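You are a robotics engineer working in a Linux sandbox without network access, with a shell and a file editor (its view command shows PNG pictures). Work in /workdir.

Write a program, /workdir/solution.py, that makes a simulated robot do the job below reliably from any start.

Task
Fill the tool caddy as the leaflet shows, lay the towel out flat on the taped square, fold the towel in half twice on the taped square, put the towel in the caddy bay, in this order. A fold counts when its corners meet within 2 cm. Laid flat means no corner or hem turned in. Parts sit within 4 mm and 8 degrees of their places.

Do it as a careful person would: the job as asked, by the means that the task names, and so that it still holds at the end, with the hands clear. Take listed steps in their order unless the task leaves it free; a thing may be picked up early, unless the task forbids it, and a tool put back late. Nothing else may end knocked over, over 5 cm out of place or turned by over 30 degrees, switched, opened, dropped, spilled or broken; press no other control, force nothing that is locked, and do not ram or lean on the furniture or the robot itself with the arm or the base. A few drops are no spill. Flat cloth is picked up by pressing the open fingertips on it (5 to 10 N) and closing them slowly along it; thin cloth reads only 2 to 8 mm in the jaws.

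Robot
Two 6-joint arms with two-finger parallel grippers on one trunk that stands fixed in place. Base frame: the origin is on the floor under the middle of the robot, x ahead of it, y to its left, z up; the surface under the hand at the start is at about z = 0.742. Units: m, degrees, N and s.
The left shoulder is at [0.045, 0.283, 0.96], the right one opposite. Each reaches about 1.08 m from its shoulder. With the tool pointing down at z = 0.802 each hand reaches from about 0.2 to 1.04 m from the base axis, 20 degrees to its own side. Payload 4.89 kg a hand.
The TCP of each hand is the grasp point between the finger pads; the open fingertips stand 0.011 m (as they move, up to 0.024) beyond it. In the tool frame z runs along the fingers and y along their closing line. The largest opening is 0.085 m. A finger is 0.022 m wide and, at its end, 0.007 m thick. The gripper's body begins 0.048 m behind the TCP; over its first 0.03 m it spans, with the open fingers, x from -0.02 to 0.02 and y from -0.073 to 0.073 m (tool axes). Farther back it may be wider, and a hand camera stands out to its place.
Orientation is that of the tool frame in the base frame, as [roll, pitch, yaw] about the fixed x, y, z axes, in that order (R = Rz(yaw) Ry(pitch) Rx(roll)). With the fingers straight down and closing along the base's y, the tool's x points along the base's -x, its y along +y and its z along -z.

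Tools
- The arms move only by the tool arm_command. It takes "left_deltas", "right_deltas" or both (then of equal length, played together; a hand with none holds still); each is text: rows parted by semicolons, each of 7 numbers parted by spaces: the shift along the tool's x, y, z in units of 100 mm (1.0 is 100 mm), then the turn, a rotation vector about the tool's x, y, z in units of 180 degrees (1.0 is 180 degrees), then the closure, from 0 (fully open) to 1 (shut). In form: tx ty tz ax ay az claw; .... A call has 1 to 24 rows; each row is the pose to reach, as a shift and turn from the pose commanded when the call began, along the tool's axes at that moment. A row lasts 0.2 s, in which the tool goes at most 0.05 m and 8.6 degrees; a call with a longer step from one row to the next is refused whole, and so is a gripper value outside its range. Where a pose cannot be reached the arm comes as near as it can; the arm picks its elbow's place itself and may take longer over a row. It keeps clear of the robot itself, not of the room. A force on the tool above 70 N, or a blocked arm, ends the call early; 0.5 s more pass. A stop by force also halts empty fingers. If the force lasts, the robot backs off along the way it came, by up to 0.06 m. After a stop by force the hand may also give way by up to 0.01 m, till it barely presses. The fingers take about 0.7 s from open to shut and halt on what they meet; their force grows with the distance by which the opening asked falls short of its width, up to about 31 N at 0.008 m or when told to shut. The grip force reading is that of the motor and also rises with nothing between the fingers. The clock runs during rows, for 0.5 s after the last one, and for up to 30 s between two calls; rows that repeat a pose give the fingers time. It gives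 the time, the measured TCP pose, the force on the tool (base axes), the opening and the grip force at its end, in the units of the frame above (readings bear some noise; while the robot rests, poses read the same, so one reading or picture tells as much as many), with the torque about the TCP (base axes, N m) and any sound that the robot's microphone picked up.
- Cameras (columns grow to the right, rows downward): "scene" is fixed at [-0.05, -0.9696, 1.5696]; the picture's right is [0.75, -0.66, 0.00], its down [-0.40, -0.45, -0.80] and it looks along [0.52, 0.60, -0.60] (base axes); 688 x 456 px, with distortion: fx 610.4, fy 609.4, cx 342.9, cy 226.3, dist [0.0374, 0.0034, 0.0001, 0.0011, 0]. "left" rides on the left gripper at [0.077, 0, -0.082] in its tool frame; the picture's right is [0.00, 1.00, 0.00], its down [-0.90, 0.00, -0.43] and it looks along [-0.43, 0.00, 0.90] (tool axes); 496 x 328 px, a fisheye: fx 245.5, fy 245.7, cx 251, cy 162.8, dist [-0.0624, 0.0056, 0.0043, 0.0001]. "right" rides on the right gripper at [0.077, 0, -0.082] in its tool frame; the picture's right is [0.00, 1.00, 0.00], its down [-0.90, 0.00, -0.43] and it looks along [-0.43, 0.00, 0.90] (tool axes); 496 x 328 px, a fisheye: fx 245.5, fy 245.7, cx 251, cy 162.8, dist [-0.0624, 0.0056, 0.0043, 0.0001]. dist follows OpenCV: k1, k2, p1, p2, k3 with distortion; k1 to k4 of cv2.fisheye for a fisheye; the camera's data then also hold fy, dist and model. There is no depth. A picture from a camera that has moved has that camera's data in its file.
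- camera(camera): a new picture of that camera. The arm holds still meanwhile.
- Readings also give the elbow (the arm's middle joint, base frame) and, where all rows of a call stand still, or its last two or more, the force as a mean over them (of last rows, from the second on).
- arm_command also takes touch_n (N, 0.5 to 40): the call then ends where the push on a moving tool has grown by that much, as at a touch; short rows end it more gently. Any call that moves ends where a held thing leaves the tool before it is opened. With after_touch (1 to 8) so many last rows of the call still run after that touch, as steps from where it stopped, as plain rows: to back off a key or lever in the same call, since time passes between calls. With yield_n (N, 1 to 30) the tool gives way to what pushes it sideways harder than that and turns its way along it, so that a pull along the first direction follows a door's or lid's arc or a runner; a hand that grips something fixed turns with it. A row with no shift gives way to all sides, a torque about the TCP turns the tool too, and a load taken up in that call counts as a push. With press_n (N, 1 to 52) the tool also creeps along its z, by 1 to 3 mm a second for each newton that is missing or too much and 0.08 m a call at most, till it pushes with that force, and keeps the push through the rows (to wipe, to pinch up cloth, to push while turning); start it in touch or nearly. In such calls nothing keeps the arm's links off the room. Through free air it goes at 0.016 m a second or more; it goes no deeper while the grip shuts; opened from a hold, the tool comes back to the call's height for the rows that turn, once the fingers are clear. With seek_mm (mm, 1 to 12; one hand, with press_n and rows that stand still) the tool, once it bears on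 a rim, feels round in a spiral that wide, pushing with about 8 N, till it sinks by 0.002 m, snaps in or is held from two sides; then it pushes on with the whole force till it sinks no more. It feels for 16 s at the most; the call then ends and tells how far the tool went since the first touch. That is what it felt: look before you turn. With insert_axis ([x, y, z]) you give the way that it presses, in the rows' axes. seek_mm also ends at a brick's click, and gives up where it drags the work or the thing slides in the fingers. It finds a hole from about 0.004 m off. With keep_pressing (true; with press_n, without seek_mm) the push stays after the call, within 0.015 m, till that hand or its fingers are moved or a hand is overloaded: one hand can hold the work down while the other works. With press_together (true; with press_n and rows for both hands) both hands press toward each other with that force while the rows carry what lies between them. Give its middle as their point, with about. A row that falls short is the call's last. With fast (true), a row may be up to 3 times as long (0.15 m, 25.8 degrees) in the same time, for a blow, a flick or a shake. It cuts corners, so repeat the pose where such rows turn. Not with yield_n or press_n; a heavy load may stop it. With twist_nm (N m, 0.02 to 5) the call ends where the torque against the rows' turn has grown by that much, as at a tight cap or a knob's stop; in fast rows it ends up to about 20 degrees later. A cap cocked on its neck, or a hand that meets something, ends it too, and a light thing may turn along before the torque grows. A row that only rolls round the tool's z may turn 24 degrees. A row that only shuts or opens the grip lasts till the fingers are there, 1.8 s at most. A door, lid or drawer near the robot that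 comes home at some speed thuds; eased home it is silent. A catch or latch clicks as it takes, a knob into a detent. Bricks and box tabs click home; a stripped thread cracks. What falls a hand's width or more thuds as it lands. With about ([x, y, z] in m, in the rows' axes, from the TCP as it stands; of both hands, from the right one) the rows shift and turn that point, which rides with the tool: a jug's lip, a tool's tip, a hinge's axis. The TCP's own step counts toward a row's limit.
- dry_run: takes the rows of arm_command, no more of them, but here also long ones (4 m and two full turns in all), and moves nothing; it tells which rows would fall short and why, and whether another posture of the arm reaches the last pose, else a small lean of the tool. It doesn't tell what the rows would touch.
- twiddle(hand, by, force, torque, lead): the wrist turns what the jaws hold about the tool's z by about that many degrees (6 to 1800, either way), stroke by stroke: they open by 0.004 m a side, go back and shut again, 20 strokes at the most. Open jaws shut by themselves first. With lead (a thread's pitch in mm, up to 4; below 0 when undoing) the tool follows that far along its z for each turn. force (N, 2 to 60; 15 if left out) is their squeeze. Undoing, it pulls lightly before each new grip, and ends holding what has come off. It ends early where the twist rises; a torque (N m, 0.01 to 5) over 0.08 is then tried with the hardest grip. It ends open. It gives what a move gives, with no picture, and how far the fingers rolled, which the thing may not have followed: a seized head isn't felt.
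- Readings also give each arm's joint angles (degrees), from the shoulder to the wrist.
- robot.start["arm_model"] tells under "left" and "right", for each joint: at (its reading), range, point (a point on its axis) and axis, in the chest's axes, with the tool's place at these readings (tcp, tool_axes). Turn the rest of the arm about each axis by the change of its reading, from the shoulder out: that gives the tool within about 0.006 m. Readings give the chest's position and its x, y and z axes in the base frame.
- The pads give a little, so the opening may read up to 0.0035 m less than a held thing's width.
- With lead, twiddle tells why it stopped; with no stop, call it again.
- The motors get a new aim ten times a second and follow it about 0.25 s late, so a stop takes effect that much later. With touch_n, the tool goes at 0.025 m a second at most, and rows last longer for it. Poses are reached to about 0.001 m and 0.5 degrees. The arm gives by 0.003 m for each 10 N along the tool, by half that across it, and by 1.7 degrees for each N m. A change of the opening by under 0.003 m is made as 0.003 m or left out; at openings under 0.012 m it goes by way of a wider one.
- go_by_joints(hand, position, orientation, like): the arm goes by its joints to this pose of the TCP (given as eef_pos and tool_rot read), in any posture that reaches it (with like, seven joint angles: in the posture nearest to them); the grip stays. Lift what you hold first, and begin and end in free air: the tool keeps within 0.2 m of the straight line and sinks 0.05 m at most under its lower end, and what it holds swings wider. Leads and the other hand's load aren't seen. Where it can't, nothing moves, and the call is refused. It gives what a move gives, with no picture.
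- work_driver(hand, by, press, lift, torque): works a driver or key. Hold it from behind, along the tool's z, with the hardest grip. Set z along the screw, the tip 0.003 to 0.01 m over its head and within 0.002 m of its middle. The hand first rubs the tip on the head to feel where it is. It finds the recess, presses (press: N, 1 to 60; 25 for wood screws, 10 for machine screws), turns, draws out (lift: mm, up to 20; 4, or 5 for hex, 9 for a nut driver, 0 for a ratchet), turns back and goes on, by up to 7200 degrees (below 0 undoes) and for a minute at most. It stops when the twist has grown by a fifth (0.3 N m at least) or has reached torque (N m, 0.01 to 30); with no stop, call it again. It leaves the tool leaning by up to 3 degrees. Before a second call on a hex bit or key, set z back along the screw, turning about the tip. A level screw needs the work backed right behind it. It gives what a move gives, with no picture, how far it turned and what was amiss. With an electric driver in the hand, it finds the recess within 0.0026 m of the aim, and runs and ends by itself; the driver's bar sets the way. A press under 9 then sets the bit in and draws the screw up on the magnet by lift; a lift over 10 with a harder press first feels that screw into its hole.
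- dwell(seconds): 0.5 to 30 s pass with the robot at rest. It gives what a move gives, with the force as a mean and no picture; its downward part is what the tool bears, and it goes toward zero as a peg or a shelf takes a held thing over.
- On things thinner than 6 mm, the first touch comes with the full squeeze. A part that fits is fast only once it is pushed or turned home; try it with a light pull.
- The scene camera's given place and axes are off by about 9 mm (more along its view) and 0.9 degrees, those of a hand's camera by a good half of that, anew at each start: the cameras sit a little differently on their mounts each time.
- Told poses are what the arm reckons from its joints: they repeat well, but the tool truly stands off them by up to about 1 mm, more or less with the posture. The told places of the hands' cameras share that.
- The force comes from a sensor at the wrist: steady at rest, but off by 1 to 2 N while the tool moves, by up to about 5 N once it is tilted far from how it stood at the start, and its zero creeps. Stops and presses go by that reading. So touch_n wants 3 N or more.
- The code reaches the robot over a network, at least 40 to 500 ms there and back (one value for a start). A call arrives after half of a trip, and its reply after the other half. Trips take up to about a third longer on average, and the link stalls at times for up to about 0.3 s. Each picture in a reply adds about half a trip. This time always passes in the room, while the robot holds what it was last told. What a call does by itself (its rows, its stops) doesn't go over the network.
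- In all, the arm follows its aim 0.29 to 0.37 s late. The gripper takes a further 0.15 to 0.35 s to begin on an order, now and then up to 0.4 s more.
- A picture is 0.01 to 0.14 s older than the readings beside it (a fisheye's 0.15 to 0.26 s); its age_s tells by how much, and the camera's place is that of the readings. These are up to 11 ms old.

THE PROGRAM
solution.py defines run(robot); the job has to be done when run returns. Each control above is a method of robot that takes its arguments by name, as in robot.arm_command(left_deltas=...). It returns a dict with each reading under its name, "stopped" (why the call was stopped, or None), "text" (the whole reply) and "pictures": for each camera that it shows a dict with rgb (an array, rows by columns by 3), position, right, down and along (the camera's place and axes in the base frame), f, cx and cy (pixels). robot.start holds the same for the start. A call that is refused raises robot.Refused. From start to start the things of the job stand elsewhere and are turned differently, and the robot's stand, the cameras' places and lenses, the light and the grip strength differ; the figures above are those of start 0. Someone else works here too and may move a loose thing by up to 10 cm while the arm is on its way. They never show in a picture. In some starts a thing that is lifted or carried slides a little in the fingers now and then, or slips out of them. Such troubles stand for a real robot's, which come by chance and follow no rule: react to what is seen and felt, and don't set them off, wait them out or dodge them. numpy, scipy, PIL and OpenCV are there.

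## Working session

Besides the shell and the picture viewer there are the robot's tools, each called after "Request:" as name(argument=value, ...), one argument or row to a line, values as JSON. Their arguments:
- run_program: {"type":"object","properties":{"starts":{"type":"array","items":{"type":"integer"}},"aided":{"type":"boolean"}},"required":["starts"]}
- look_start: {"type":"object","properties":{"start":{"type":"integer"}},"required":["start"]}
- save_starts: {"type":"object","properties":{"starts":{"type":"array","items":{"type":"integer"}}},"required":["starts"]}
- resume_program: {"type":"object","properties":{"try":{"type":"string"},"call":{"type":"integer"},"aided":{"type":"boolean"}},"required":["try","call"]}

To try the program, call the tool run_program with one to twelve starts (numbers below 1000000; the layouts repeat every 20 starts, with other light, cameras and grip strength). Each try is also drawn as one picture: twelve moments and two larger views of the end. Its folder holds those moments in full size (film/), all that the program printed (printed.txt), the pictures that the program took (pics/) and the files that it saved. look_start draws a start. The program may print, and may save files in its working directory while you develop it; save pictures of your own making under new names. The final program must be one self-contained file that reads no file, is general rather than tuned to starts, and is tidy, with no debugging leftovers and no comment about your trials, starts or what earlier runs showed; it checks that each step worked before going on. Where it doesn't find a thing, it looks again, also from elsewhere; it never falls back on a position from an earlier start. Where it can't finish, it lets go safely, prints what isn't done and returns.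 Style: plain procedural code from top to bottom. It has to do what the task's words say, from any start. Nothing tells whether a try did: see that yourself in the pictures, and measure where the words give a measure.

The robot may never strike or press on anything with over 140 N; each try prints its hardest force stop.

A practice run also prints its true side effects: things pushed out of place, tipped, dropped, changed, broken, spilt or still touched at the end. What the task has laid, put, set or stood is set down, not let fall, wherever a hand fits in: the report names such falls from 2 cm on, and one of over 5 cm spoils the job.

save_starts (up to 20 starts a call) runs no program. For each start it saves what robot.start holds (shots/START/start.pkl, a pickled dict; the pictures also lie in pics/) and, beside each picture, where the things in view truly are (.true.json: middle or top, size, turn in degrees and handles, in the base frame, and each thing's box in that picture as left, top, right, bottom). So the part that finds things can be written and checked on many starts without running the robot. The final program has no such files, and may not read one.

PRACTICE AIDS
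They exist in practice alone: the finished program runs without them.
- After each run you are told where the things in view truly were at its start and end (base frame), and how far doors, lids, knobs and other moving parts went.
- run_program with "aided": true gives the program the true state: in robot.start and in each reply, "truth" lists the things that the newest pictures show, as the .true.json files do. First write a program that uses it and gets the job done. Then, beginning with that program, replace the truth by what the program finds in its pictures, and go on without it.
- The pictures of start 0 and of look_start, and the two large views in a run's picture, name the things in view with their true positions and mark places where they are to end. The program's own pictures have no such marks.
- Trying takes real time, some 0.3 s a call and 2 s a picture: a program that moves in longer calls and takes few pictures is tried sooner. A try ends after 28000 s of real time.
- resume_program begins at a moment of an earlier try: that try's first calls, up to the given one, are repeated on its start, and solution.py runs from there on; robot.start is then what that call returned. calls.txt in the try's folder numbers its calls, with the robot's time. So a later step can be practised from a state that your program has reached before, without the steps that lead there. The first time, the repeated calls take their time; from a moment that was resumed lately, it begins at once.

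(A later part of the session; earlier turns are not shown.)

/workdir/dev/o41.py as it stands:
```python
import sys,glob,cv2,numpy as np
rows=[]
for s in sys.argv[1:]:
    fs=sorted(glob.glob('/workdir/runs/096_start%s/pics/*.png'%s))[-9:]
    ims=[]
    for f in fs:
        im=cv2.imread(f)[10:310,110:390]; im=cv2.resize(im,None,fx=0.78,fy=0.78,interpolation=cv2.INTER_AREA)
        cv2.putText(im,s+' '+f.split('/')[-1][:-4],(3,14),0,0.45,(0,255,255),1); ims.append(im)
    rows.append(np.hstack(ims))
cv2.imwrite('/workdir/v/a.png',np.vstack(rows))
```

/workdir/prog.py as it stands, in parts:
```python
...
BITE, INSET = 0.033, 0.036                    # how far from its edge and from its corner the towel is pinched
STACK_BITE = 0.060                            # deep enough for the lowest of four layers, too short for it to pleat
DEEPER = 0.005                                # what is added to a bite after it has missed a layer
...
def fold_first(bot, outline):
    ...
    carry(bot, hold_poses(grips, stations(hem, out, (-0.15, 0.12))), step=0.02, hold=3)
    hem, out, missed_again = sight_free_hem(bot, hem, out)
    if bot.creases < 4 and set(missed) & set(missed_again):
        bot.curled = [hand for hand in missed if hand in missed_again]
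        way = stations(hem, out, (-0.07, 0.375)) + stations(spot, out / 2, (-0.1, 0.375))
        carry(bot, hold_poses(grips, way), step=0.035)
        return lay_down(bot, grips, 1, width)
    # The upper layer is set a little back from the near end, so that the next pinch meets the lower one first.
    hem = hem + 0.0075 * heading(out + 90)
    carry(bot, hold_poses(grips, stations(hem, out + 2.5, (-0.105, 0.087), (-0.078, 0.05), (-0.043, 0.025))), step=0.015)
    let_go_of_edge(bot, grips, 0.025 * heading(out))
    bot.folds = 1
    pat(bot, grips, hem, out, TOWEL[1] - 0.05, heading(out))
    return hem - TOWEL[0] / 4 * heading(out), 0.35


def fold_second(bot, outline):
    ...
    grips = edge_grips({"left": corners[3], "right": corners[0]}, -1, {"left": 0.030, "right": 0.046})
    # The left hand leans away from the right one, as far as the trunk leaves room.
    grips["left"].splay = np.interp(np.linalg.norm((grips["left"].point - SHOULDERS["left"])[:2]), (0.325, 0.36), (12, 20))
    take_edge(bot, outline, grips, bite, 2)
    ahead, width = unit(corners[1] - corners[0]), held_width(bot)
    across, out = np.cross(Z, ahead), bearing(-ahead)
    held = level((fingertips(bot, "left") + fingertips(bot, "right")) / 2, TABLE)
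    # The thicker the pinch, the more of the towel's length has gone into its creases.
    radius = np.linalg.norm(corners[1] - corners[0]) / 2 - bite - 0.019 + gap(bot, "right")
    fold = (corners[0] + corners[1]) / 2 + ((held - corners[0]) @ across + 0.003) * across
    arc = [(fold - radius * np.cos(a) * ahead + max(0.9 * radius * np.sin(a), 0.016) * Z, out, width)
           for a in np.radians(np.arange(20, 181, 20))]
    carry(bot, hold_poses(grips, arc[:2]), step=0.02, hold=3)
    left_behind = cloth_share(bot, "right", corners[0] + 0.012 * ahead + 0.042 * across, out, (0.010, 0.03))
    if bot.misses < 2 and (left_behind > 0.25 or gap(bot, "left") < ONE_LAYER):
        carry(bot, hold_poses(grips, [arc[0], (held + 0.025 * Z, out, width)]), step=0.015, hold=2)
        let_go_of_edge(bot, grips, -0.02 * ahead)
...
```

Request:
run_program(
  starts=[704,705,706,707,708,709,710,711,712,713,714,715],
  aided=false,
)

```text
start 704: the program ran to its end; ended at 430 s after 231 calls; force stops 0; side effects: none; picture: runs/097_start704/film.png
truly, at the start (base frame, m): tool caddy middle [0.491, -0.206, 0.756], turned -103.0 degrees; agate mortar middle [0.377, -0.425, 0.761], turned -90.0 degrees; brass sieve middle [0.45, -0.425, 0.76], turned -90.0 degrees; agate pestle middle [0.508, -0.425, 0.783], turned -90.0 degrees; powder brush middle [0.559, -0.425, 0.797], turned -90.0 degrees; micro spatula middle [0.61, -0.425, 0.802], turned -90.0 degrees; towel middle [0.442, 0.036, 0.759], its own corners [[0.397, -0.03, 0.743], [0.421, 0.098, 0.753], [0.436, 0.19, 0.743], [0.553, -0.023, 0.743]], 32% lying open; taped square top [0.55, 0.16, 0.742], turned -90.0 degrees; caddy bay top [0.455, -0.198, 0.746], turned -103.0 degrees; white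 drying tray middle [0.49, -0.425, 0.754], turned -90.0 degrees; grinding kit leaflet middle [0.807, -0.232, 0.875], turned -91.0 degrees
truly, at the end (base frame, m): tool caddy middle [0.491, -0.207, 0.756], turned -103.0 degrees; agate mortar middle [0.624, -0.146, 0.775], turned -13.0 degrees; brass sieve middle [0.607, -0.211, 0.776], turned -13.0 degrees; agate pestle middle [0.596, -0.261, 0.785], turned -13.0 degrees; powder brush middle [0.587, -0.3, 0.799], turned -14.0 degrees; micro spatula middle [0.579, -0.335, 0.804], turned -103.0 degrees; towel middle [0.453, -0.202, 0.755], its own corners [[0.517, -0.29, 0.754], [0.505, -0.293, 0.747], [0.517, -0.292, 0.749], [0.519, -0.29, 0.751]], 24% lying open; taped square top [0.55, 0.16, 0.742], turned -90.0 degrees; caddy bay top [0.455, -0.199, 0.746], turned -103.0 degrees; white drying tray middle [0.49, -0.425, 0.754], turned -90.0 degrees; grinding kit leaflet middle [0.807, -0.232, 0.875], turned -91.0 degrees
The caddy is filled, and the towel lies in its bay, folded twice.

start 705: the program ran to its end; ended at 470 s after 261 calls; force stops 0; side effects: none; picture: runs/097_start705/film.png
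truly, at the start (base frame, m): tool caddy middle [0.594, -0.176, 0.756], turned -94.0 degrees; agate mortar middle [0.485, -0.382, 0.761], turned -92.0 degrees; brass sieve middle [0.558, -0.384, 0.76], turned -92.0 degrees; agate pestle middle [0.616, -0.386, 0.783], turned -92.0 degrees; powder brush middle [0.667, -0.387, 0.797], turned -92.0 degrees; micro spatula middle [0.718, -0.389, 0.802], turned -92.0 degrees; towel middle [0.582, 0.112, 0.759], its own corners [[0.569, 0.025, 0.743], [0.506, 0.139, 0.769], [0.523, 0.265, 0.743], [0.676, 0.093, 0.743]], 33% lying open; taped square top [0.65, 0.21, 0.742], turned -90.0 degrees; caddy bay top [0.557, -0.173, 0.746], turned -94.0 degrees; grinding kit leaflet middle [0.917, -0.289, 0.875], turned -76.0 degrees; white drying tray middle [0.598, -0.385, 0.754], turned -92.0 degrees
truly, at the end (base frame, m): tool caddy middle [0.589, -0.174, 0.756], turned -95.0 degrees; agate mortar middle [0.712, -0.095, 0.775], turned -5.0 degrees; brass sieve middle [0.705, -0.162, 0.776], turned -4.0 degrees; agate pestle middle [0.701, -0.215, 0.785], turned -4.0 degrees; powder brush middle [0.698, -0.254, 0.799], turned 17.0 degrees; micro spatula middle [0.694, -0.289, 0.804], turned -95.0 degrees; towel middle [0.544, -0.171, 0.753], its own corners [[0.602, -0.259, 0.757], [0.61, -0.254, 0.747], [0.613, -0.257, 0.748], [0.606, -0.26, 0.751]], 25% lying open; taped square top [0.65, 0.21, 0.742], turned -90.0 degrees; caddy bay top [0.552, -0.171, 0.746], turned -95.0 degrees; white drying tray middle [0.6, -0.386, 0.754], turned -92.0 degrees; grinding kit leaflet middle [0.917, -0.289, 0.875], turned -76.0 degrees
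The caddy is filled, and the towel lies in its bay, folded twice.

start 706: the program ran to its end; ended at 549 s after 273 calls; force stops 0; side effects: none; picture: runs/097_start706/film.png
truly, at the start (base frame, m): tool caddy middle [0.627, -0.119, 0.756], turned -92.0 degrees; agate mortar middle [0.485, -0.328, 0.761], turned -91.0 degrees; brass sieve middle [0.558, -0.329, 0.76], turned -91.0 degrees; agate pestle middle [0.616, -0.329, 0.783], turned -91.0 degrees; powder brush middle [0.667, -0.33, 0.797], turned -91.0 degrees; micro spatula middle [0.718, -0.33, 0.802], turned -91.0 degrees; towel middle [0.572, 0.261, 0.759], its own corners [[0.525, 0.195, 0.743], [0.511, 0.3, 0.743], [0.59, 0.402, 0.743], [0.658, 0.211, 0.743]], 32% lying open; taped square top [0.65, 0.26, 0.742], turned -90.0 degrees; caddy bay top [0.591, -0.117, 0.746], turned -92.0 degrees; white drying tray middle [0.598, -0.329, 0.754], turned -91.0 degrees; grinding kit leaflet middle [0.914, -0.254, 0.875], turned -93.0 degrees
truly, at the end (base frame, m): tool caddy middle [0.627, -0.119, 0.756], turned -92.0 degrees; agate mortar middle [0.746, -0.032, 0.775], turned -2.0 degrees; brass sieve middle [0.743, -0.1, 0.776], turned -2.0 degrees; agate pestle middle [0.742, -0.151, 0.785], turned -16.0 degrees; powder brush middle [0.741, -0.191, 0.799], turned 7.0 degrees; micro spatula middle [0.739, -0.227, 0.804], turned -92.0 degrees; towel middle [0.585, -0.117, 0.756], its own corners [[0.645, -0.204, 0.759], [0.624, -0.205, 0.747], [0.643, -0.199, 0.747], [0.63, -0.189, 0.75]], 23% lying open; taped square top [0.65, 0.26, 0.742], turned -90.0 degrees; caddy bay top [0.591, -0.117, 0.746], turned -92.0 degrees; white drying tray middle [0.598,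 -0.329, 0.754], turned -91.0 degrees; grinding kit leaflet middle [0.914, -0.254, 0.875], turned -93.0 degrees
The caddy is filled, and the towel lies in its bay, folded twice.

start 707: the program ran to its end; ended at 451 s after 241 calls; force stops 0; side effects: none; picture: runs/097_start707/film.png
truly, at the start (base frame, m): tool caddy middle [0.609, -0.26, 0.756], turned -100.0 degrees; agate mortar middle [0.486, -0.478, 0.761], turned -88.0 degrees; brass sieve middle [0.559, -0.475, 0.76], turned -88.0 degrees; agate pestle middle [0.617, -0.473, 0.783], turned -88.0 degrees; powder brush middle [0.668, -0.471, 0.797], turned -88.0 degrees; micro spatula middle [0.719, -0.469, 0.802], turned -88.0 degrees; towel middle [0.59, 0.035, 0.759], its own corners [[0.546, -0.03, 0.743], [0.525, 0.073, 0.756], [0.586, 0.193, 0.744], [0.682, -0.026, 0.743]], 32% lying open; taped square top [0.65, 0.11, 0.742], turned -90.0 degrees; caddy bay top [0.573, -0.253, 0.746], turned -100.0 degrees; white drying tray middle [0.599, -0.474, 0.754], turned -88.0 degrees; grinding kit leaflet middle [0.918, -0.371, 0.875], turned -95.0 degrees
truly, at the end (base frame, m): tool caddy middle [0.608, -0.261, 0.756], turned -100.0 degrees; agate mortar middle [0.737, -0.194, 0.775], turned -10.0 degrees; brass sieve middle [0.724, -0.259, 0.776], turned -10.0 degrees; agate pestle middle [0.716, -0.311, 0.785], turned -10.0 degrees; powder brush middle [0.709, -0.35, 0.799], turned -10.0 degrees; micro spatula middle [0.702, -0.386, 0.804], turned -100.0 degrees; towel middle [0.573, -0.257, 0.752], its own corners [[0.633, -0.348, 0.756], [0.615, -0.353, 0.747], [0.633, -0.348, 0.747], [0.637, -0.345, 0.752]], 25% lying open; taped square top [0.65, 0.11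, 0.742], turned -90.0 degrees; caddy bay top [0.572, -0.255, 0.746], turned -100.0 degrees; white drying tray middle [0.599, -0.474, 0.754], turned -88.0 degrees; grinding kit leaflet middle [0.918, -0.371, 0.875], turned -95.0 degrees
The caddy is filled, and the towel lies in its bay, folded twice.

start 708: the program ran to its end; ended at 523 s after 267 calls; force stops 0; side effects: none; picture: runs/097_start708/film.png
truly, at the start (base frame, m): tool caddy middle [0.516, -0.174, 0.756], turned -87.0 degrees; agate mortar middle [0.438, -0.381, 0.761], turned -89.0 degrees; brass sieve middle [0.511, -0.379, 0.76], turned -89.0 degrees; agate pestle middle [0.569, -0.378, 0.783], turned -89.0 degrees; powder brush middle [0.62, -0.377, 0.797], turned -89.0 degrees; micro spatula middle [0.671, -0.376, 0.802], turned -89.0 degrees; towel middle [0.495, 0.176, 0.76], its own corners [[0.464, 0.114, 0.743], [0.463, 0.233, 0.757], [0.476, 0.326, 0.743], [0.606, 0.122, 0.744]], 31% lying open; taped square top [0.6, 0.21, 0.742], turned -90.0 degrees; caddy bay top [0.479, -0.176, 0.746], turned -87.0 degrees; white drying tray middle [0.551, -0.379, 0.754], turned -89.0 degrees; grinding kit leaflet middle [0.862, -0.204, 0.875], turned -97.0 degrees
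truly, at the end (base frame, m): tool caddy middle [0.516, -0.174, 0.756], turned -87.0 degrees; agate mortar middle [0.627, -0.08, 0.775], turned 3.0 degrees; brass sieve middle [0.63, -0.148, 0.776], turned 3.0 degrees; agate pestle middle [0.632, -0.2, 0.785], turned 3.0 degrees; powder brush middle [0.634, -0.238, 0.799], turned 3.0 degrees; micro spatula middle [0.636, -0.274, 0.804], turned -88.0 degrees; towel middle [0.456, -0.17, 0.756], its own corners [[0.528, -0.257, 0.753], [0.478, -0.259, 0.747], [0.514, -0.249, 0.747], [0.548, -0.243, 0.747]], 25% lying open; taped square top [0.6, 0.21, 0.742], turned -90.0 degrees; caddy bay top [0.479, -0.176, 0.746], turned -87.0 degrees; white drying tray middle [0.551, -0.379, 0.754], turned -89.0 degrees; grinding kit leaflet middle [0.862, -0.204, 0.875], turned -97.0 degrees
Looking at the towel again: the fingers closed without the towel.
The caddy is filled, and the towel lies in its bay, folded twice.

start 709: the program ran to its end; ended at 411 s after 225 calls; force stops 0; side effects: none; picture: runs/097_start709/film.png
truly, at the start (base frame, m): tool caddy middle [0.519, -0.186, 0.756], turned -90.0 degrees; agate mortar middle [0.377, -0.375, 0.761], turned -90.0 degrees; brass sieve middle [0.45, -0.375, 0.76], turned -90.0 degrees; agate pestle middle [0.508, -0.375, 0.783], turned -90.0 degrees; powder brush middle [0.559, -0.375, 0.797], turned -90.0 degrees; micro spatula middle [0.61, -0.375, 0.802], turned -90.0 degrees; towel middle [0.508, 0.109, 0.759], its own corners [[0.457, 0.018, 0.743], [0.424, 0.132, 0.746], [0.51, 0.276, 0.743], [0.615, 0.039, 0.743]], 35% lying open; taped square top [0.55, 0.21, 0.742], turned -90.0 degrees; caddy bay top [0.482, -0.186, 0.746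], turned -90.0 degrees; grinding kit leaflet middle [0.831, -0.22, 0.875], turned -77.0 degrees; white drying tray middle [0.49, -0.375, 0.754], turned -90.0 degrees
truly, at the end (base frame, m): tool caddy middle [0.519, -0.186, 0.756], turned -90.0 degrees; agate mortar middle [0.633, -0.095, 0.775], turned 1.0 degrees; brass sieve middle [0.633, -0.163, 0.776], turned 0.0 degrees; agate pestle middle [0.633, -0.215, 0.785], turned 0.0 degrees; powder brush middle [0.635, -0.254, 0.799], turned 1.0 degrees; micro spatula middle [0.634, -0.29, 0.804], turned -90.0 degrees; towel middle [0.482, -0.185, 0.753], its own corners [[0.559, -0.258, 0.751], [0.548, -0.267, 0.747], [0.558, -0.264, 0.748], [0.558, -0.262, 0.75]], 25% lying open; taped square top [0.55, 0.21, 0.742], turned -90.0 degrees; caddy bay top [0.482, -0.186, 0.746], turned -90.0 degrees; white drying tray middle [0.49, -0.375, 0.754], turned -90.0 degrees; grinding kit leaflet middle [0.831, -0.22, 0.875], turned -77.0 degrees
The caddy is filled, and the towel lies in its bay, folded twice.

start 710: the program ran to its end; ended at 434 s after 242 calls; force stops 0; side effects: none; picture: runs/097_start710/film.png
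truly, at the start (base frame, m): tool caddy middle [0.629, -0.278, 0.756], turned -94.0 degrees; agate mortar middle [0.527, -0.475, 0.761], turned -90.0 degrees; brass sieve middle [0.6, -0.475, 0.76], turned -90.0 degrees; agate pestle middle [0.658, -0.475, 0.783], turned -90.0 degrees; powder brush middle [0.709, -0.475, 0.797], turned -90.0 degrees; micro spatula middle [0.76, -0.475, 0.802], turned -90.0 degrees; towel middle [0.677, 0.07, 0.758], its own corners [[0.62, 0.022, 0.743], [0.6, 0.106, 0.754], [0.714, 0.229, 0.743], [0.776, -0.017, 0.743]], 36% lying open; taped square top [0.7, 0.11, 0.742], turned -90.0 degrees; caddy bay top [0.593, -0.275, 0.746], turned -94.0 degrees; white drying tray middle [0.64, -0.475, 0.754], turned -90.0 degrees
truly, at the end (base frame, m): tool caddy middle [0.629, -0.278, 0.756], turned -94.0 degrees; agate mortar middle [0.751, -0.198, 0.775], turned -5.0 degrees; brass sieve middle [0.746, -0.265, 0.776], turned -5.0 degrees; agate pestle middle [0.741, -0.317, 0.785], turned -4.0 degrees; powder brush middle [0.738, -0.355, 0.799], turned -4.0 degrees; micro spatula middle [0.735, -0.391, 0.804], turned -95.0 degrees; towel middle [0.585, -0.264, 0.754], its own corners [[0.651, -0.346, 0.757], [0.644, -0.358, 0.75], [0.637, -0.36, 0.749], [0.655, -0.341, 0.754]], 25% lying open; taped square top [0.7, 0.11, 0.742], turned -90.0 degrees; caddy bay top [0.593, -0.275, 0.746], turned -94.0 degrees; white drying tray middle [0.64, -0.475, 0.754], turned -90.0 degrees; grinding kit leaflet middle [0.972, -0.339, 0.875], turned -87.0 degrees
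The caddy is filled, and the towel lies in its bay, folded twice.

start 711: the program ran to its end; ended at 452 s after 251 calls; force stops 0; side effects: none; picture: runs/097_start711/film.png
truly, at the start (base frame, m): tool caddy middle [0.515, -0.129, 0.756], turned -91.0 degrees; agate mortar middle [0.427, -0.325, 0.761], turned -90.0 degrees; brass sieve middle [0.5, -0.325, 0.76], turned -90.0 degrees; agate pestle middle [0.558, -0.325, 0.783], turned -90.0 degrees; powder brush middle [0.609, -0.325, 0.797], turned -90.0 degrees; micro spatula middle [0.66, -0.325, 0.802], turned -90.0 degrees; towel middle [0.481, 0.194, 0.756], its own corners [[0.422, 0.122, 0.743], [0.408, 0.22, 0.743], [0.466, 0.35, 0.743], [0.635, 0.174, 0.744]], 37% lying open; taped square top [0.6, 0.26, 0.742], turned -90.0 degrees; caddy bay top [0.479, -0.128, 0.746], turned -91.0 degrees; white drying tray middle [0.54, -0.325, 0.754], turned -90.0 degrees; grinding kit leaflet middle [0.865, -0.227, 0.875], turned -89.0 degrees
truly, at the end (base frame, m): tool caddy middle [0.515, -0.129, 0.756], turned -91.0 degrees; agate mortar middle [0.632, -0.042, 0.775], turned -1.0 degrees; brass sieve middle [0.631, -0.11, 0.776], turned 0.0 degrees; agate pestle middle [0.63, -0.161, 0.785], turned -1.0 degrees; powder brush middle [0.629, -0.2, 0.799], turned -1.0 degrees; micro spatula middle [0.629, -0.236, 0.804], turned -91.0 degrees; towel middle [0.48, -0.133, 0.753], its own corners [[0.562, -0.207, 0.753], [0.545, -0.213, 0.747], [0.555, -0.204, 0.748], [0.563, -0.201, 0.752]], 24% lying open; taped square top [0.6, 0.26, 0.742], turned -90.0 degrees; caddy bay top [0.479, -0.128, 0.746], turned -91.0 degrees; white drying tray middle [0.54, -0.327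, 0.754], turned -90.0 degrees; grinding kit leaflet middle [0.865, -0.227, 0.875], turned -89.0 degrees
The caddy is filled, and the towel lies in its bay, folded twice.

start 712: the program ran to its end; ended at 566 s after 314 calls; force stops 0; side effects: none; picture: runs/097_start712/film.png
truly, at the start (base frame, m): tool caddy middle [0.461, -0.128, 0.756], turned -94.0 degrees; agate mortar middle [0.338, -0.327, 0.761], turned -89.0 degrees; brass sieve middle [0.411, -0.326, 0.76], turned -89.0 degrees; agate pestle middle [0.469, -0.325, 0.783], turned -89.0 degrees; powder brush middle [0.52, -0.324, 0.797], turned -89.0 degrees; micro spatula middle [0.571, -0.323, 0.802], turned -89.0 degrees; towel middle [0.404, 0.161, 0.759], its own corners [[0.346, 0.117, 0.743], [0.35, 0.208, 0.75], [0.454, 0.306, 0.744], [0.504, 0.074, 0.743]], 33% lying open; taped square top [0.5, 0.26, 0.742], turned -90.0 degrees; caddy bay top [0.424, -0.126, 0.746], turned -94.0 degrees; grinding kit leaflet middle [0.765, -0.224, 0.875], turned -93.0 degrees; white drying tray middle [0.451, -0.325, 0.754], turned -89.0 degrees
truly, at the end (base frame, m): tool caddy middle [0.46, -0.128, 0.756], turned -94.0 degrees; agate mortar middle [0.581, -0.047, 0.775], turned -4.0 degrees; brass sieve middle [0.576, -0.114, 0.776], turned -4.0 degrees; agate pestle middle [0.573, -0.167, 0.785], turned -3.0 degrees; powder brush middle [0.571, -0.204, 0.799], turned -4.0 degrees; micro spatula middle [0.568, -0.24, 0.804], turned -94.0 degrees; towel middle [0.429, -0.127, 0.753], its own corners [[0.501, -0.208, 0.757], [0.481, -0.196, 0.747], [0.507, -0.2, 0.747], [0.505, -0.204, 0.751]], 24% lying open; taped square top [0.5, 0.26, 0.742], turned -90.0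 degrees; caddy bay top [0.424, -0.126, 0.746], turned -94.0 degrees; white drying tray middle [0.452, -0.325, 0.754], turned -89.0 degrees; grinding kit leaflet middle [0.765, -0.224, 0.875], turned -93.0 degrees
The caddy is filled, and the towel lies in its bay, folded twice.

start 713: the program ran to its end; ended at 413 s after 239 calls; force stops 0; side effects: none; picture: runs/097_start713/film.png
truly, at the start (base frame, m): tool caddy middle [0.474, -0.273, 0.756], turned -83.0 degrees; agate mortar middle [0.377, -0.475, 0.761], turned -90.0 degrees; brass sieve middle [0.45, -0.475, 0.76], turned -90.0 degrees; agate pestle middle [0.508, -0.475, 0.783], turned -90.0 degrees; powder brush middle [0.559, -0.475, 0.797], turned -90.0 degrees; micro spatula middle [0.61, -0.475, 0.802], turned -90.0 degrees; towel middle [0.453, 0.022, 0.758], its own corners [[0.393, -0.031, 0.743], [0.412, 0.093, 0.767], [0.476, 0.177, 0.743], [0.557, -0.067, 0.743]], 34% lying open; taped square top [0.55, 0.11, 0.742], turned -90.0 degrees; caddy bay top [0.438, -0.277, 0.746], turned -83.0 degrees; grinding kit leaflet middle [0.802, -0.348, 0.875], turned -94.0 degrees; white drying tray middle [0.49, -0.475, 0.754], turned -90.0 degrees
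truly, at the end (base frame, m): tool caddy middle [0.475, -0.274, 0.756], turned -84.0 degrees; agate mortar middle [0.579, -0.172, 0.775], turned 6.0 degrees; brass sieve middle [0.586, -0.239, 0.776], turned 7.0 degrees; agate pestle middle [0.593, -0.291, 0.785], turned 7.0 degrees; powder brush middle [0.597, -0.33, 0.799], turned 7.0 degrees; micro spatula middle [0.6, -0.365, 0.804], turned -84.0 degrees; towel middle [0.439, -0.284, 0.753], its own corners [[0.519, -0.358, 0.752], [0.487, -0.304, 0.747], [0.516, -0.329, 0.747], [0.519, -0.36, 0.748]], 25% lying open; taped square top [0.55, 0.11, 0.742], turned -90.0 degrees; caddy bay top [0.438, -0.278, 0.746], turned -84.0 degrees; white drying tray middle [0.49, -0.475, 0.754], turned -90.0 degrees; grinding kit leaflet middle [0.802, -0.348, 0.875], turned -94.0 degrees
The caddy is filled, and the towel lies in its bay, folded twice.

start 714: the program ran to its end; ended at 432 s after 234 calls; force stops 0; side effects: none; picture: runs/097_start714/film.png
truly, at the start (base frame, m): tool caddy middle [0.587, -0.17, 0.756], turned -87.0 degrees; agate mortar middle [0.475, -0.381, 0.761], turned -86.0 degrees; brass sieve middle [0.548, -0.375, 0.76], turned -86.0 degrees; agate pestle middle [0.606, -0.371, 0.783], turned -86.0 degrees; powder brush middle [0.656, -0.367, 0.797], turned -86.0 degrees; micro spatula middle [0.707, -0.363, 0.802], turned -86.0 degrees; towel middle [0.594, 0.152, 0.758], its own corners [[0.543, 0.095, 0.743], [0.514, 0.178, 0.744], [0.6, 0.307, 0.743], [0.693, 0.071, 0.743]], 32% lying open; taped square top [0.65, 0.21, 0.742], turned -90.0 degrees; caddy bay top [0.55, -0.172, 0.746], turned -87.0 degrees; white drying tray middle [0.588, -0.372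, 0.754], turned -86.0 degrees; grinding kit leaflet middle [0.915, -0.261, 0.875], turned -79.0 degrees
truly, at the end (base frame, m): tool caddy middle [0.586, -0.169, 0.756], turned -87.0 degrees; agate mortar middle [0.696, -0.073, 0.775], turned 3.0 degrees; brass sieve middle [0.699, -0.141, 0.776], turned 3.0 degrees; agate pestle middle [0.703, -0.192, 0.785], turned 4.0 degrees; powder brush middle [0.705, -0.231, 0.799], turned 3.0 degrees; micro spatula middle [0.707, -0.267, 0.804], turned -87.0 degrees; towel middle [0.557, -0.17, 0.752], its own corners [[0.629, -0.25, 0.753], [0.628, -0.25, 0.747], [0.635, -0.246, 0.748], [0.635, -0.243, 0.753]], 25% lying open; taped square top [0.65, 0.21, 0.742], turned -90.0 degrees; caddy bay top [0.55, -0.171, 0.746], turned -87.0 degrees; white drying tray middle [0.587, -0.372, 0.754], turned -86.0 degrees; grinding kit leaflet middle [0.915, -0.261, 0.875], turned -79.0 degrees
The caddy is filled, and the towel lies in its bay, folded twice.

start 715: the program ran to its end; ended at 522 s after 256 calls; force stops 0; side effects: none; picture: runs/097_start715/film.png
truly, at the start (base frame, m): tool caddy middle [0.485, -0.073, 0.756], turned -90.0 degrees; agate mortar middle [0.38, -0.28, 0.761], turned -85.0 degrees; brass sieve middle [0.452, -0.273, 0.76], turned -85.0 degrees; agate pestle middle [0.51, -0.268, 0.783], turned -85.0 degrees; powder brush middle [0.561, -0.263, 0.797], turned -85.0 degrees; micro spatula middle [0.612, -0.259, 0.802], turned -85.0 degrees; towel middle [0.524, 0.289, 0.759], its own corners [[0.472, 0.219, 0.743], [0.515, 0.357, 0.744], [0.541, 0.442, 0.743], [0.606, 0.214, 0.743]], 30% lying open; taped square top [0.55, 0.31, 0.742], turned -90.0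 degrees; caddy bay top [0.448, -0.073, 0.746], turned -90.0 degrees; grinding kit leaflet middle [0.797, -0.072, 0.875], turned -83.0 degrees; white drying tray middle [0.492, -0.269, 0.754], turned -85.0 degrees
truly, at the end (base frame, m): tool caddy middle [0.481, -0.07, 0.756], turned -91.0 degrees; agate mortar middle [0.597, 0.018, 0.775], turned 2.0 degrees; brass sieve middle [0.596, -0.05, 0.776], turned -1.0 degrees; agate pestle middle [0.597, -0.102, 0.785], turned 0.0 degrees; powder brush middle [0.596, -0.14, 0.799], turned 1.0 degrees; micro spatula middle [0.595, -0.177, 0.804], turned -91.0 degrees; towel middle [0.446, -0.07, 0.752], its own corners [[0.518, -0.149, 0.752], [0.523, -0.146, 0.747], [0.515, -0.154, 0.749], [0.52, -0.148, 0.75]], 25% lying open; taped square top [0.55, 0.31, 0.742], turned -90.0 degrees; caddy bay top [0.445, -0.07, 0.746], turned -91.0 degrees; white drying tray middle [0.491, -0.269, 0.754], turned -85.0 degrees; grinding kit leaflet middle [0.803, -0.072, 0.875], turned -85.0 degrees
The caddy is filled, and the towel lies in its bay, folded twice.
```

```bash
cd /workdir; cat > dev/ends097.py <<'E'
import numpy as np
E={704:[[0.517, -0.29, 0.754], [0.505, -0.293, 0.747], [0.517, -0.292, 0.749], [0.519, -0.29, 0.751]],
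705:[[0.602, -0.259, 0.757], [0.61, -0.254, 0.747], [0.613, -0.257, 0.748], [0.606, -0.26, 0.751]],
706:[[0.645, -0.204, 0.759], [0.624, -0.205, 0.747], [0.643, -0.199, 0.747], [0.63, -0.189, 0.75]],
707:[[0.633, -0.348, 0.756], [0.615, -0.353, 0.747], [0.633, -0.348, 0.747], [0.637, -0.345, 0.752]],
708:[[0.528, -0.257, 0.753], [0.478, -0.259, 0.747], [0.514, -0.249, 0.747], [0.548, -0.243, 0.747]],
709:[[0.559, -0.258, 0.751], [0.548, -0.267, 0.747], [0.558, -0.264, 0.748], [0.558, -0.262, 0.75]],
710:[[0.651, -0.346, 0.757], [0.644, -0.358, 0.75], [0.637, -0.36, 0.749], [0.655, -0.341, 0.754]],
711:[[0.562, -0.207, 0.753], [0.545, -0.213, 0.747], [0.555, -0.204, 0.748], [0.563, -0.201, 0.752]],
712:[[0.501, -0.208, 0.757], [0.481, -0.196, 0.747], [0.507, -0.2, 0.747], [0.505, -0.204, 0.751]],
713:[[0.519, -0.358, 0.752], [0.487, -0.304, 0.747], [0.516, -0.329, 0.747], [0.519, -0.36, 0.748]],
714:[[0.629, -0.25, 0.753], [0.628, -0.25, 0.747], [0.635, -0.246, 0.748], [0.635, -0.243, 0.753]],
715:[[0.518, -0.149, 0.752], [0.523, -0.146, 0.747], [0.515, -0.154, 0.749], [0.52, -0.148, 0.75]]}
for s,K in E.items():
    K=np.array(K); print(s,'%.1f'%(1000*max(np.linalg.norm(a-b) for a in K for b in K)),[np.round(1000*(K[i]-K[1])).astype(int).tolist() for i in (2,3,0)])
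E
python3 dev/ends097.py; sed -i 's/096_start/097_start/' dev/o41.py; python3 dev/o41.py 706 707 708 710 711 712 713
```

```text
704 14.9 [[12, 1, 2], [14, 3, 4], [12, 3, 7]]
705 14.4 [[3, -3, 1], [-4, -6, 4], [-8, -5, 10]]
706 24.2 [[19, 6, 0], [6, 16, 3], [21, 1, 12]]
707 23.9 [[18, 5, 0], [22, 8, 5], [18, 5, 9]]
708 71.8 [[36, 10, 0], [70, 16, 0], [50, 2, 6]]
709 14.8 [[10, 3, 1], [10, 5, 3], [11, 9, 4]]
710 26.6 [[-7, -2, -1], [11, 17, 4], [7, 12, 7]]
711 22.2 [[10, 9, 1], [18, 12, 5], [17, 6, 6]]
712 26.3 [[26, -4, 0], [24, -8, 4], [20, -12, 10]]
713 64.5 [[29, -25, 0], [32, -56, 1], [32, -54, 5]]
714 11.6 [[7, 4, 1], [7, 7, 6], [1, 0, 6]]
715 11.5 [[-8, -8, 2], [-3, -2, 3], [-5, -3, 5]]
```

View /workdir/v/a.png

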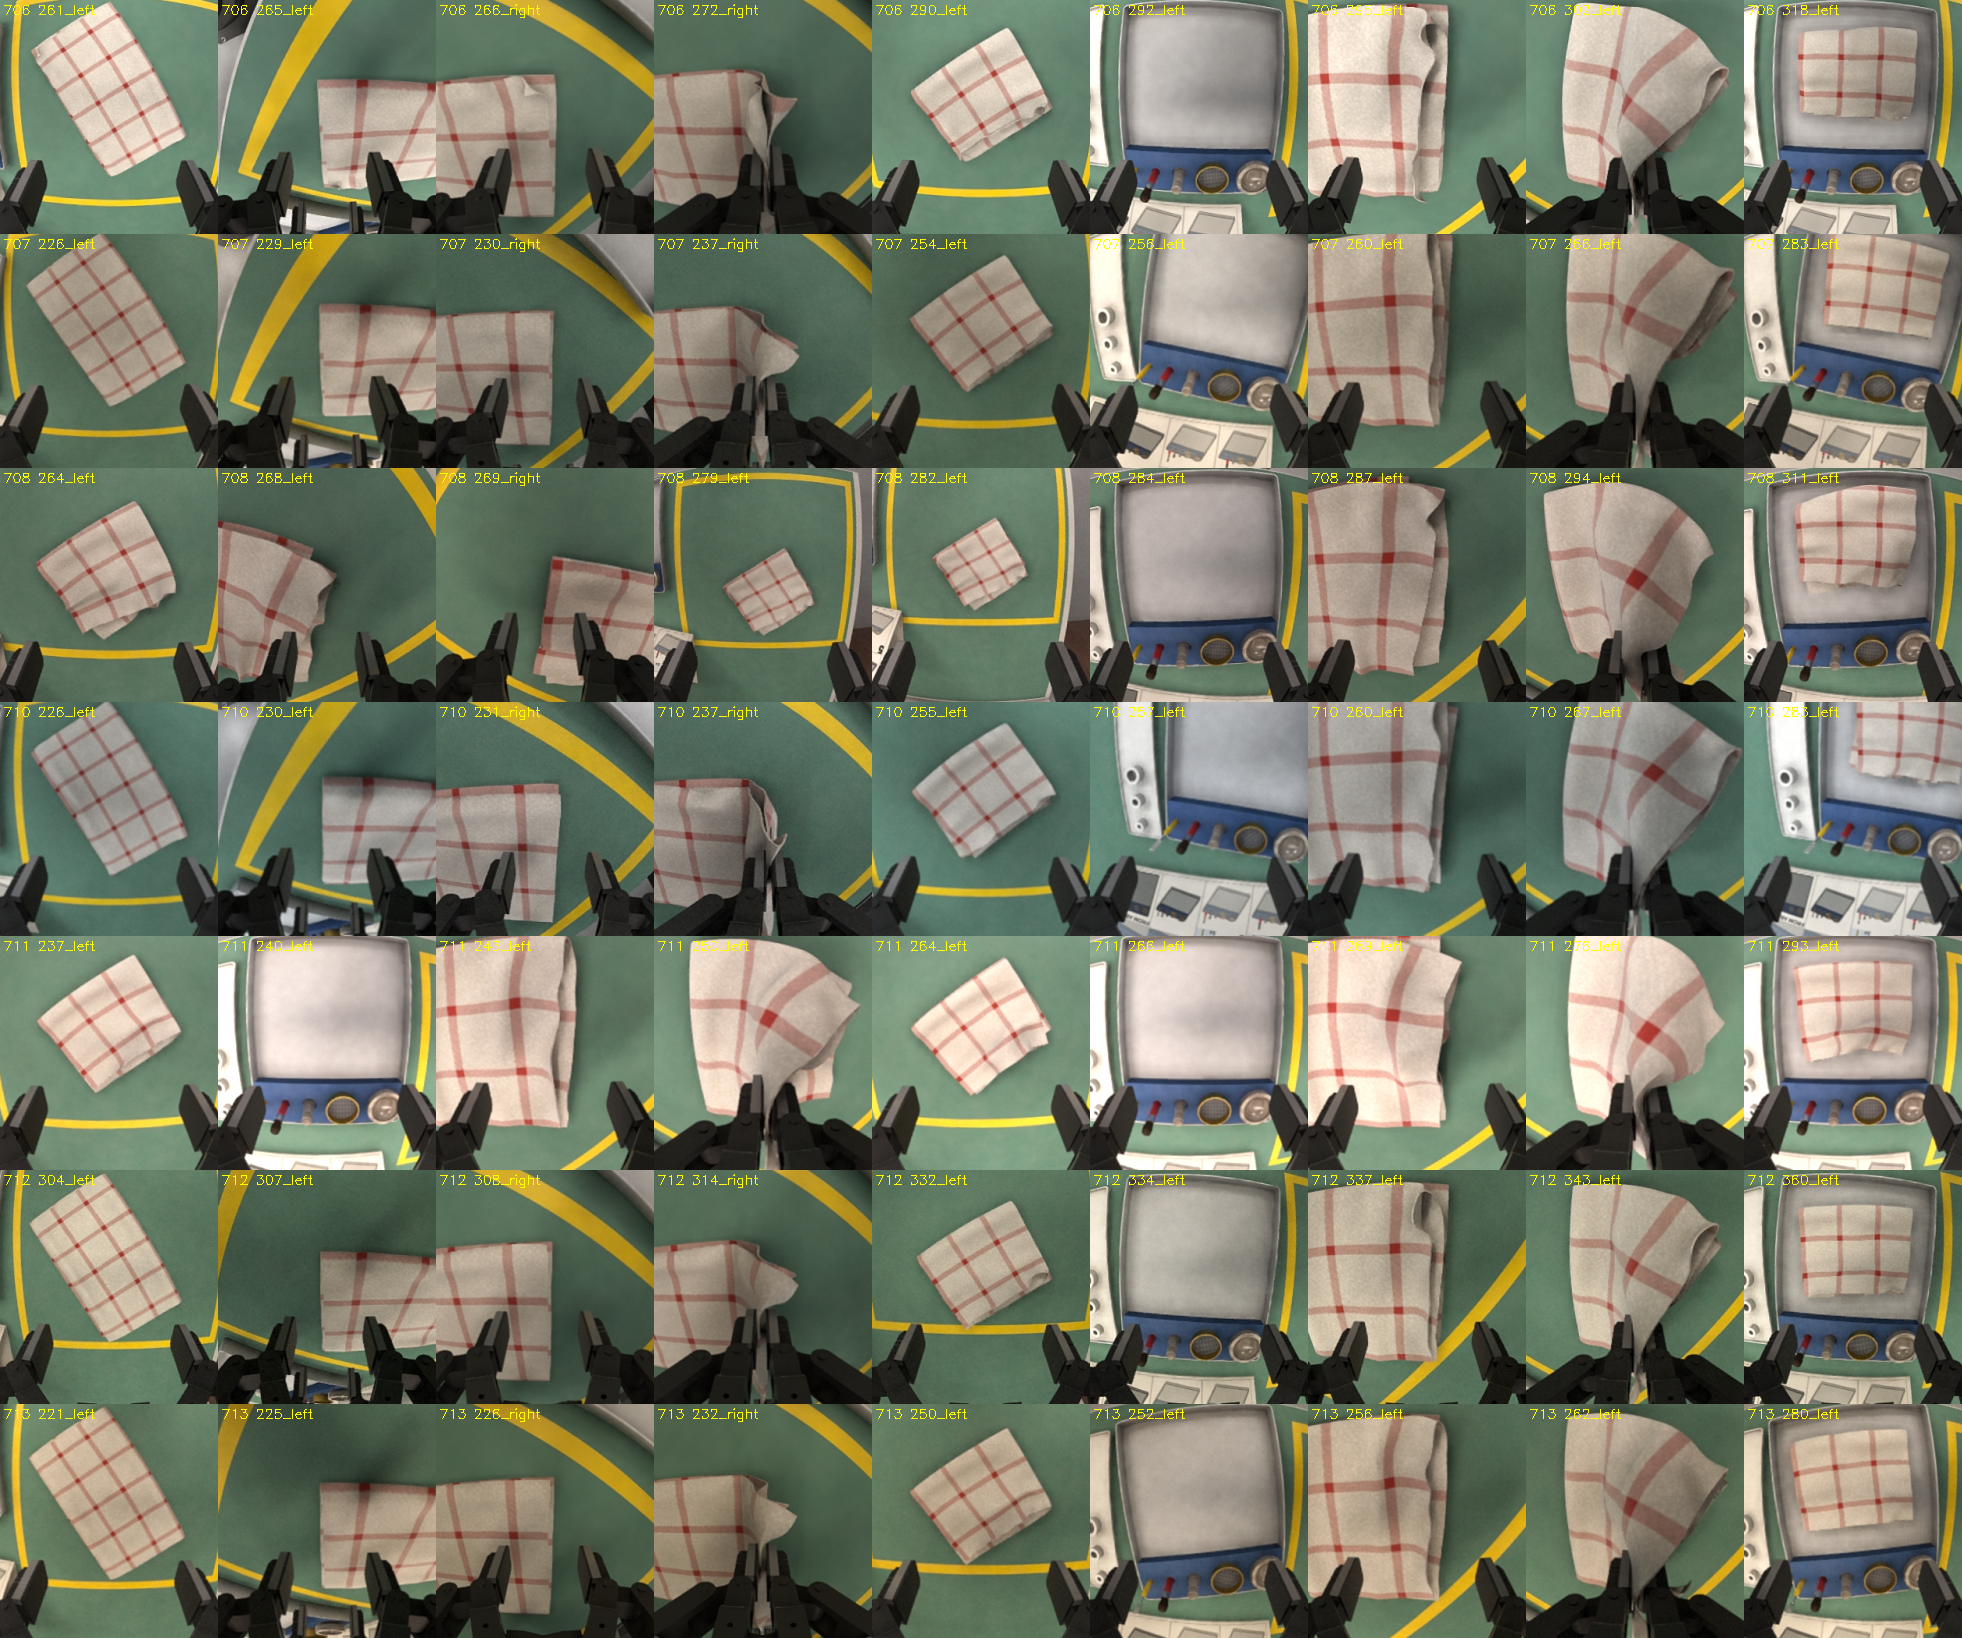

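```bash
cd /workdir; sed -i 's/hem = hem + 0.0075 \* heading(out + 90)/hem = hem + 0.006 * heading(out + 90)/; s/^STACK_BITE = 0.060 /STACK_BITE = 0.061 /; s|/ 2 - bite - 0.019 + gap(bot, "right")|/ 2 - bite - 0.020 + gap(bot, "right")|' prog.py; diff prog.py solution.py; cp prog.py solution.py; cp prog.py dev/prog_098.py; python3 -c "import solution"
```

```text
39c39
< STACK_BITE = 0.061                            # deep enough for the lowest of four layers, too short for it to pleat
---
> STACK_BITE = 0.060                            # deep enough for the lowest of four layers, too short for it to pleat
1272c1272
<     hem = hem + 0.006 * heading(out + 90)
---
>     hem = hem + 0.0075 * heading(out + 90)
1291c1291
<     radius = np.linalg.norm(corners[1] - corners[0]) / 2 - bite - 0.020 + gap(bot, "right")
---
>     radius = np.linalg.norm(corners[1] - corners[0]) / 2 - bite - 0.019 + gap(bot, "right")
```

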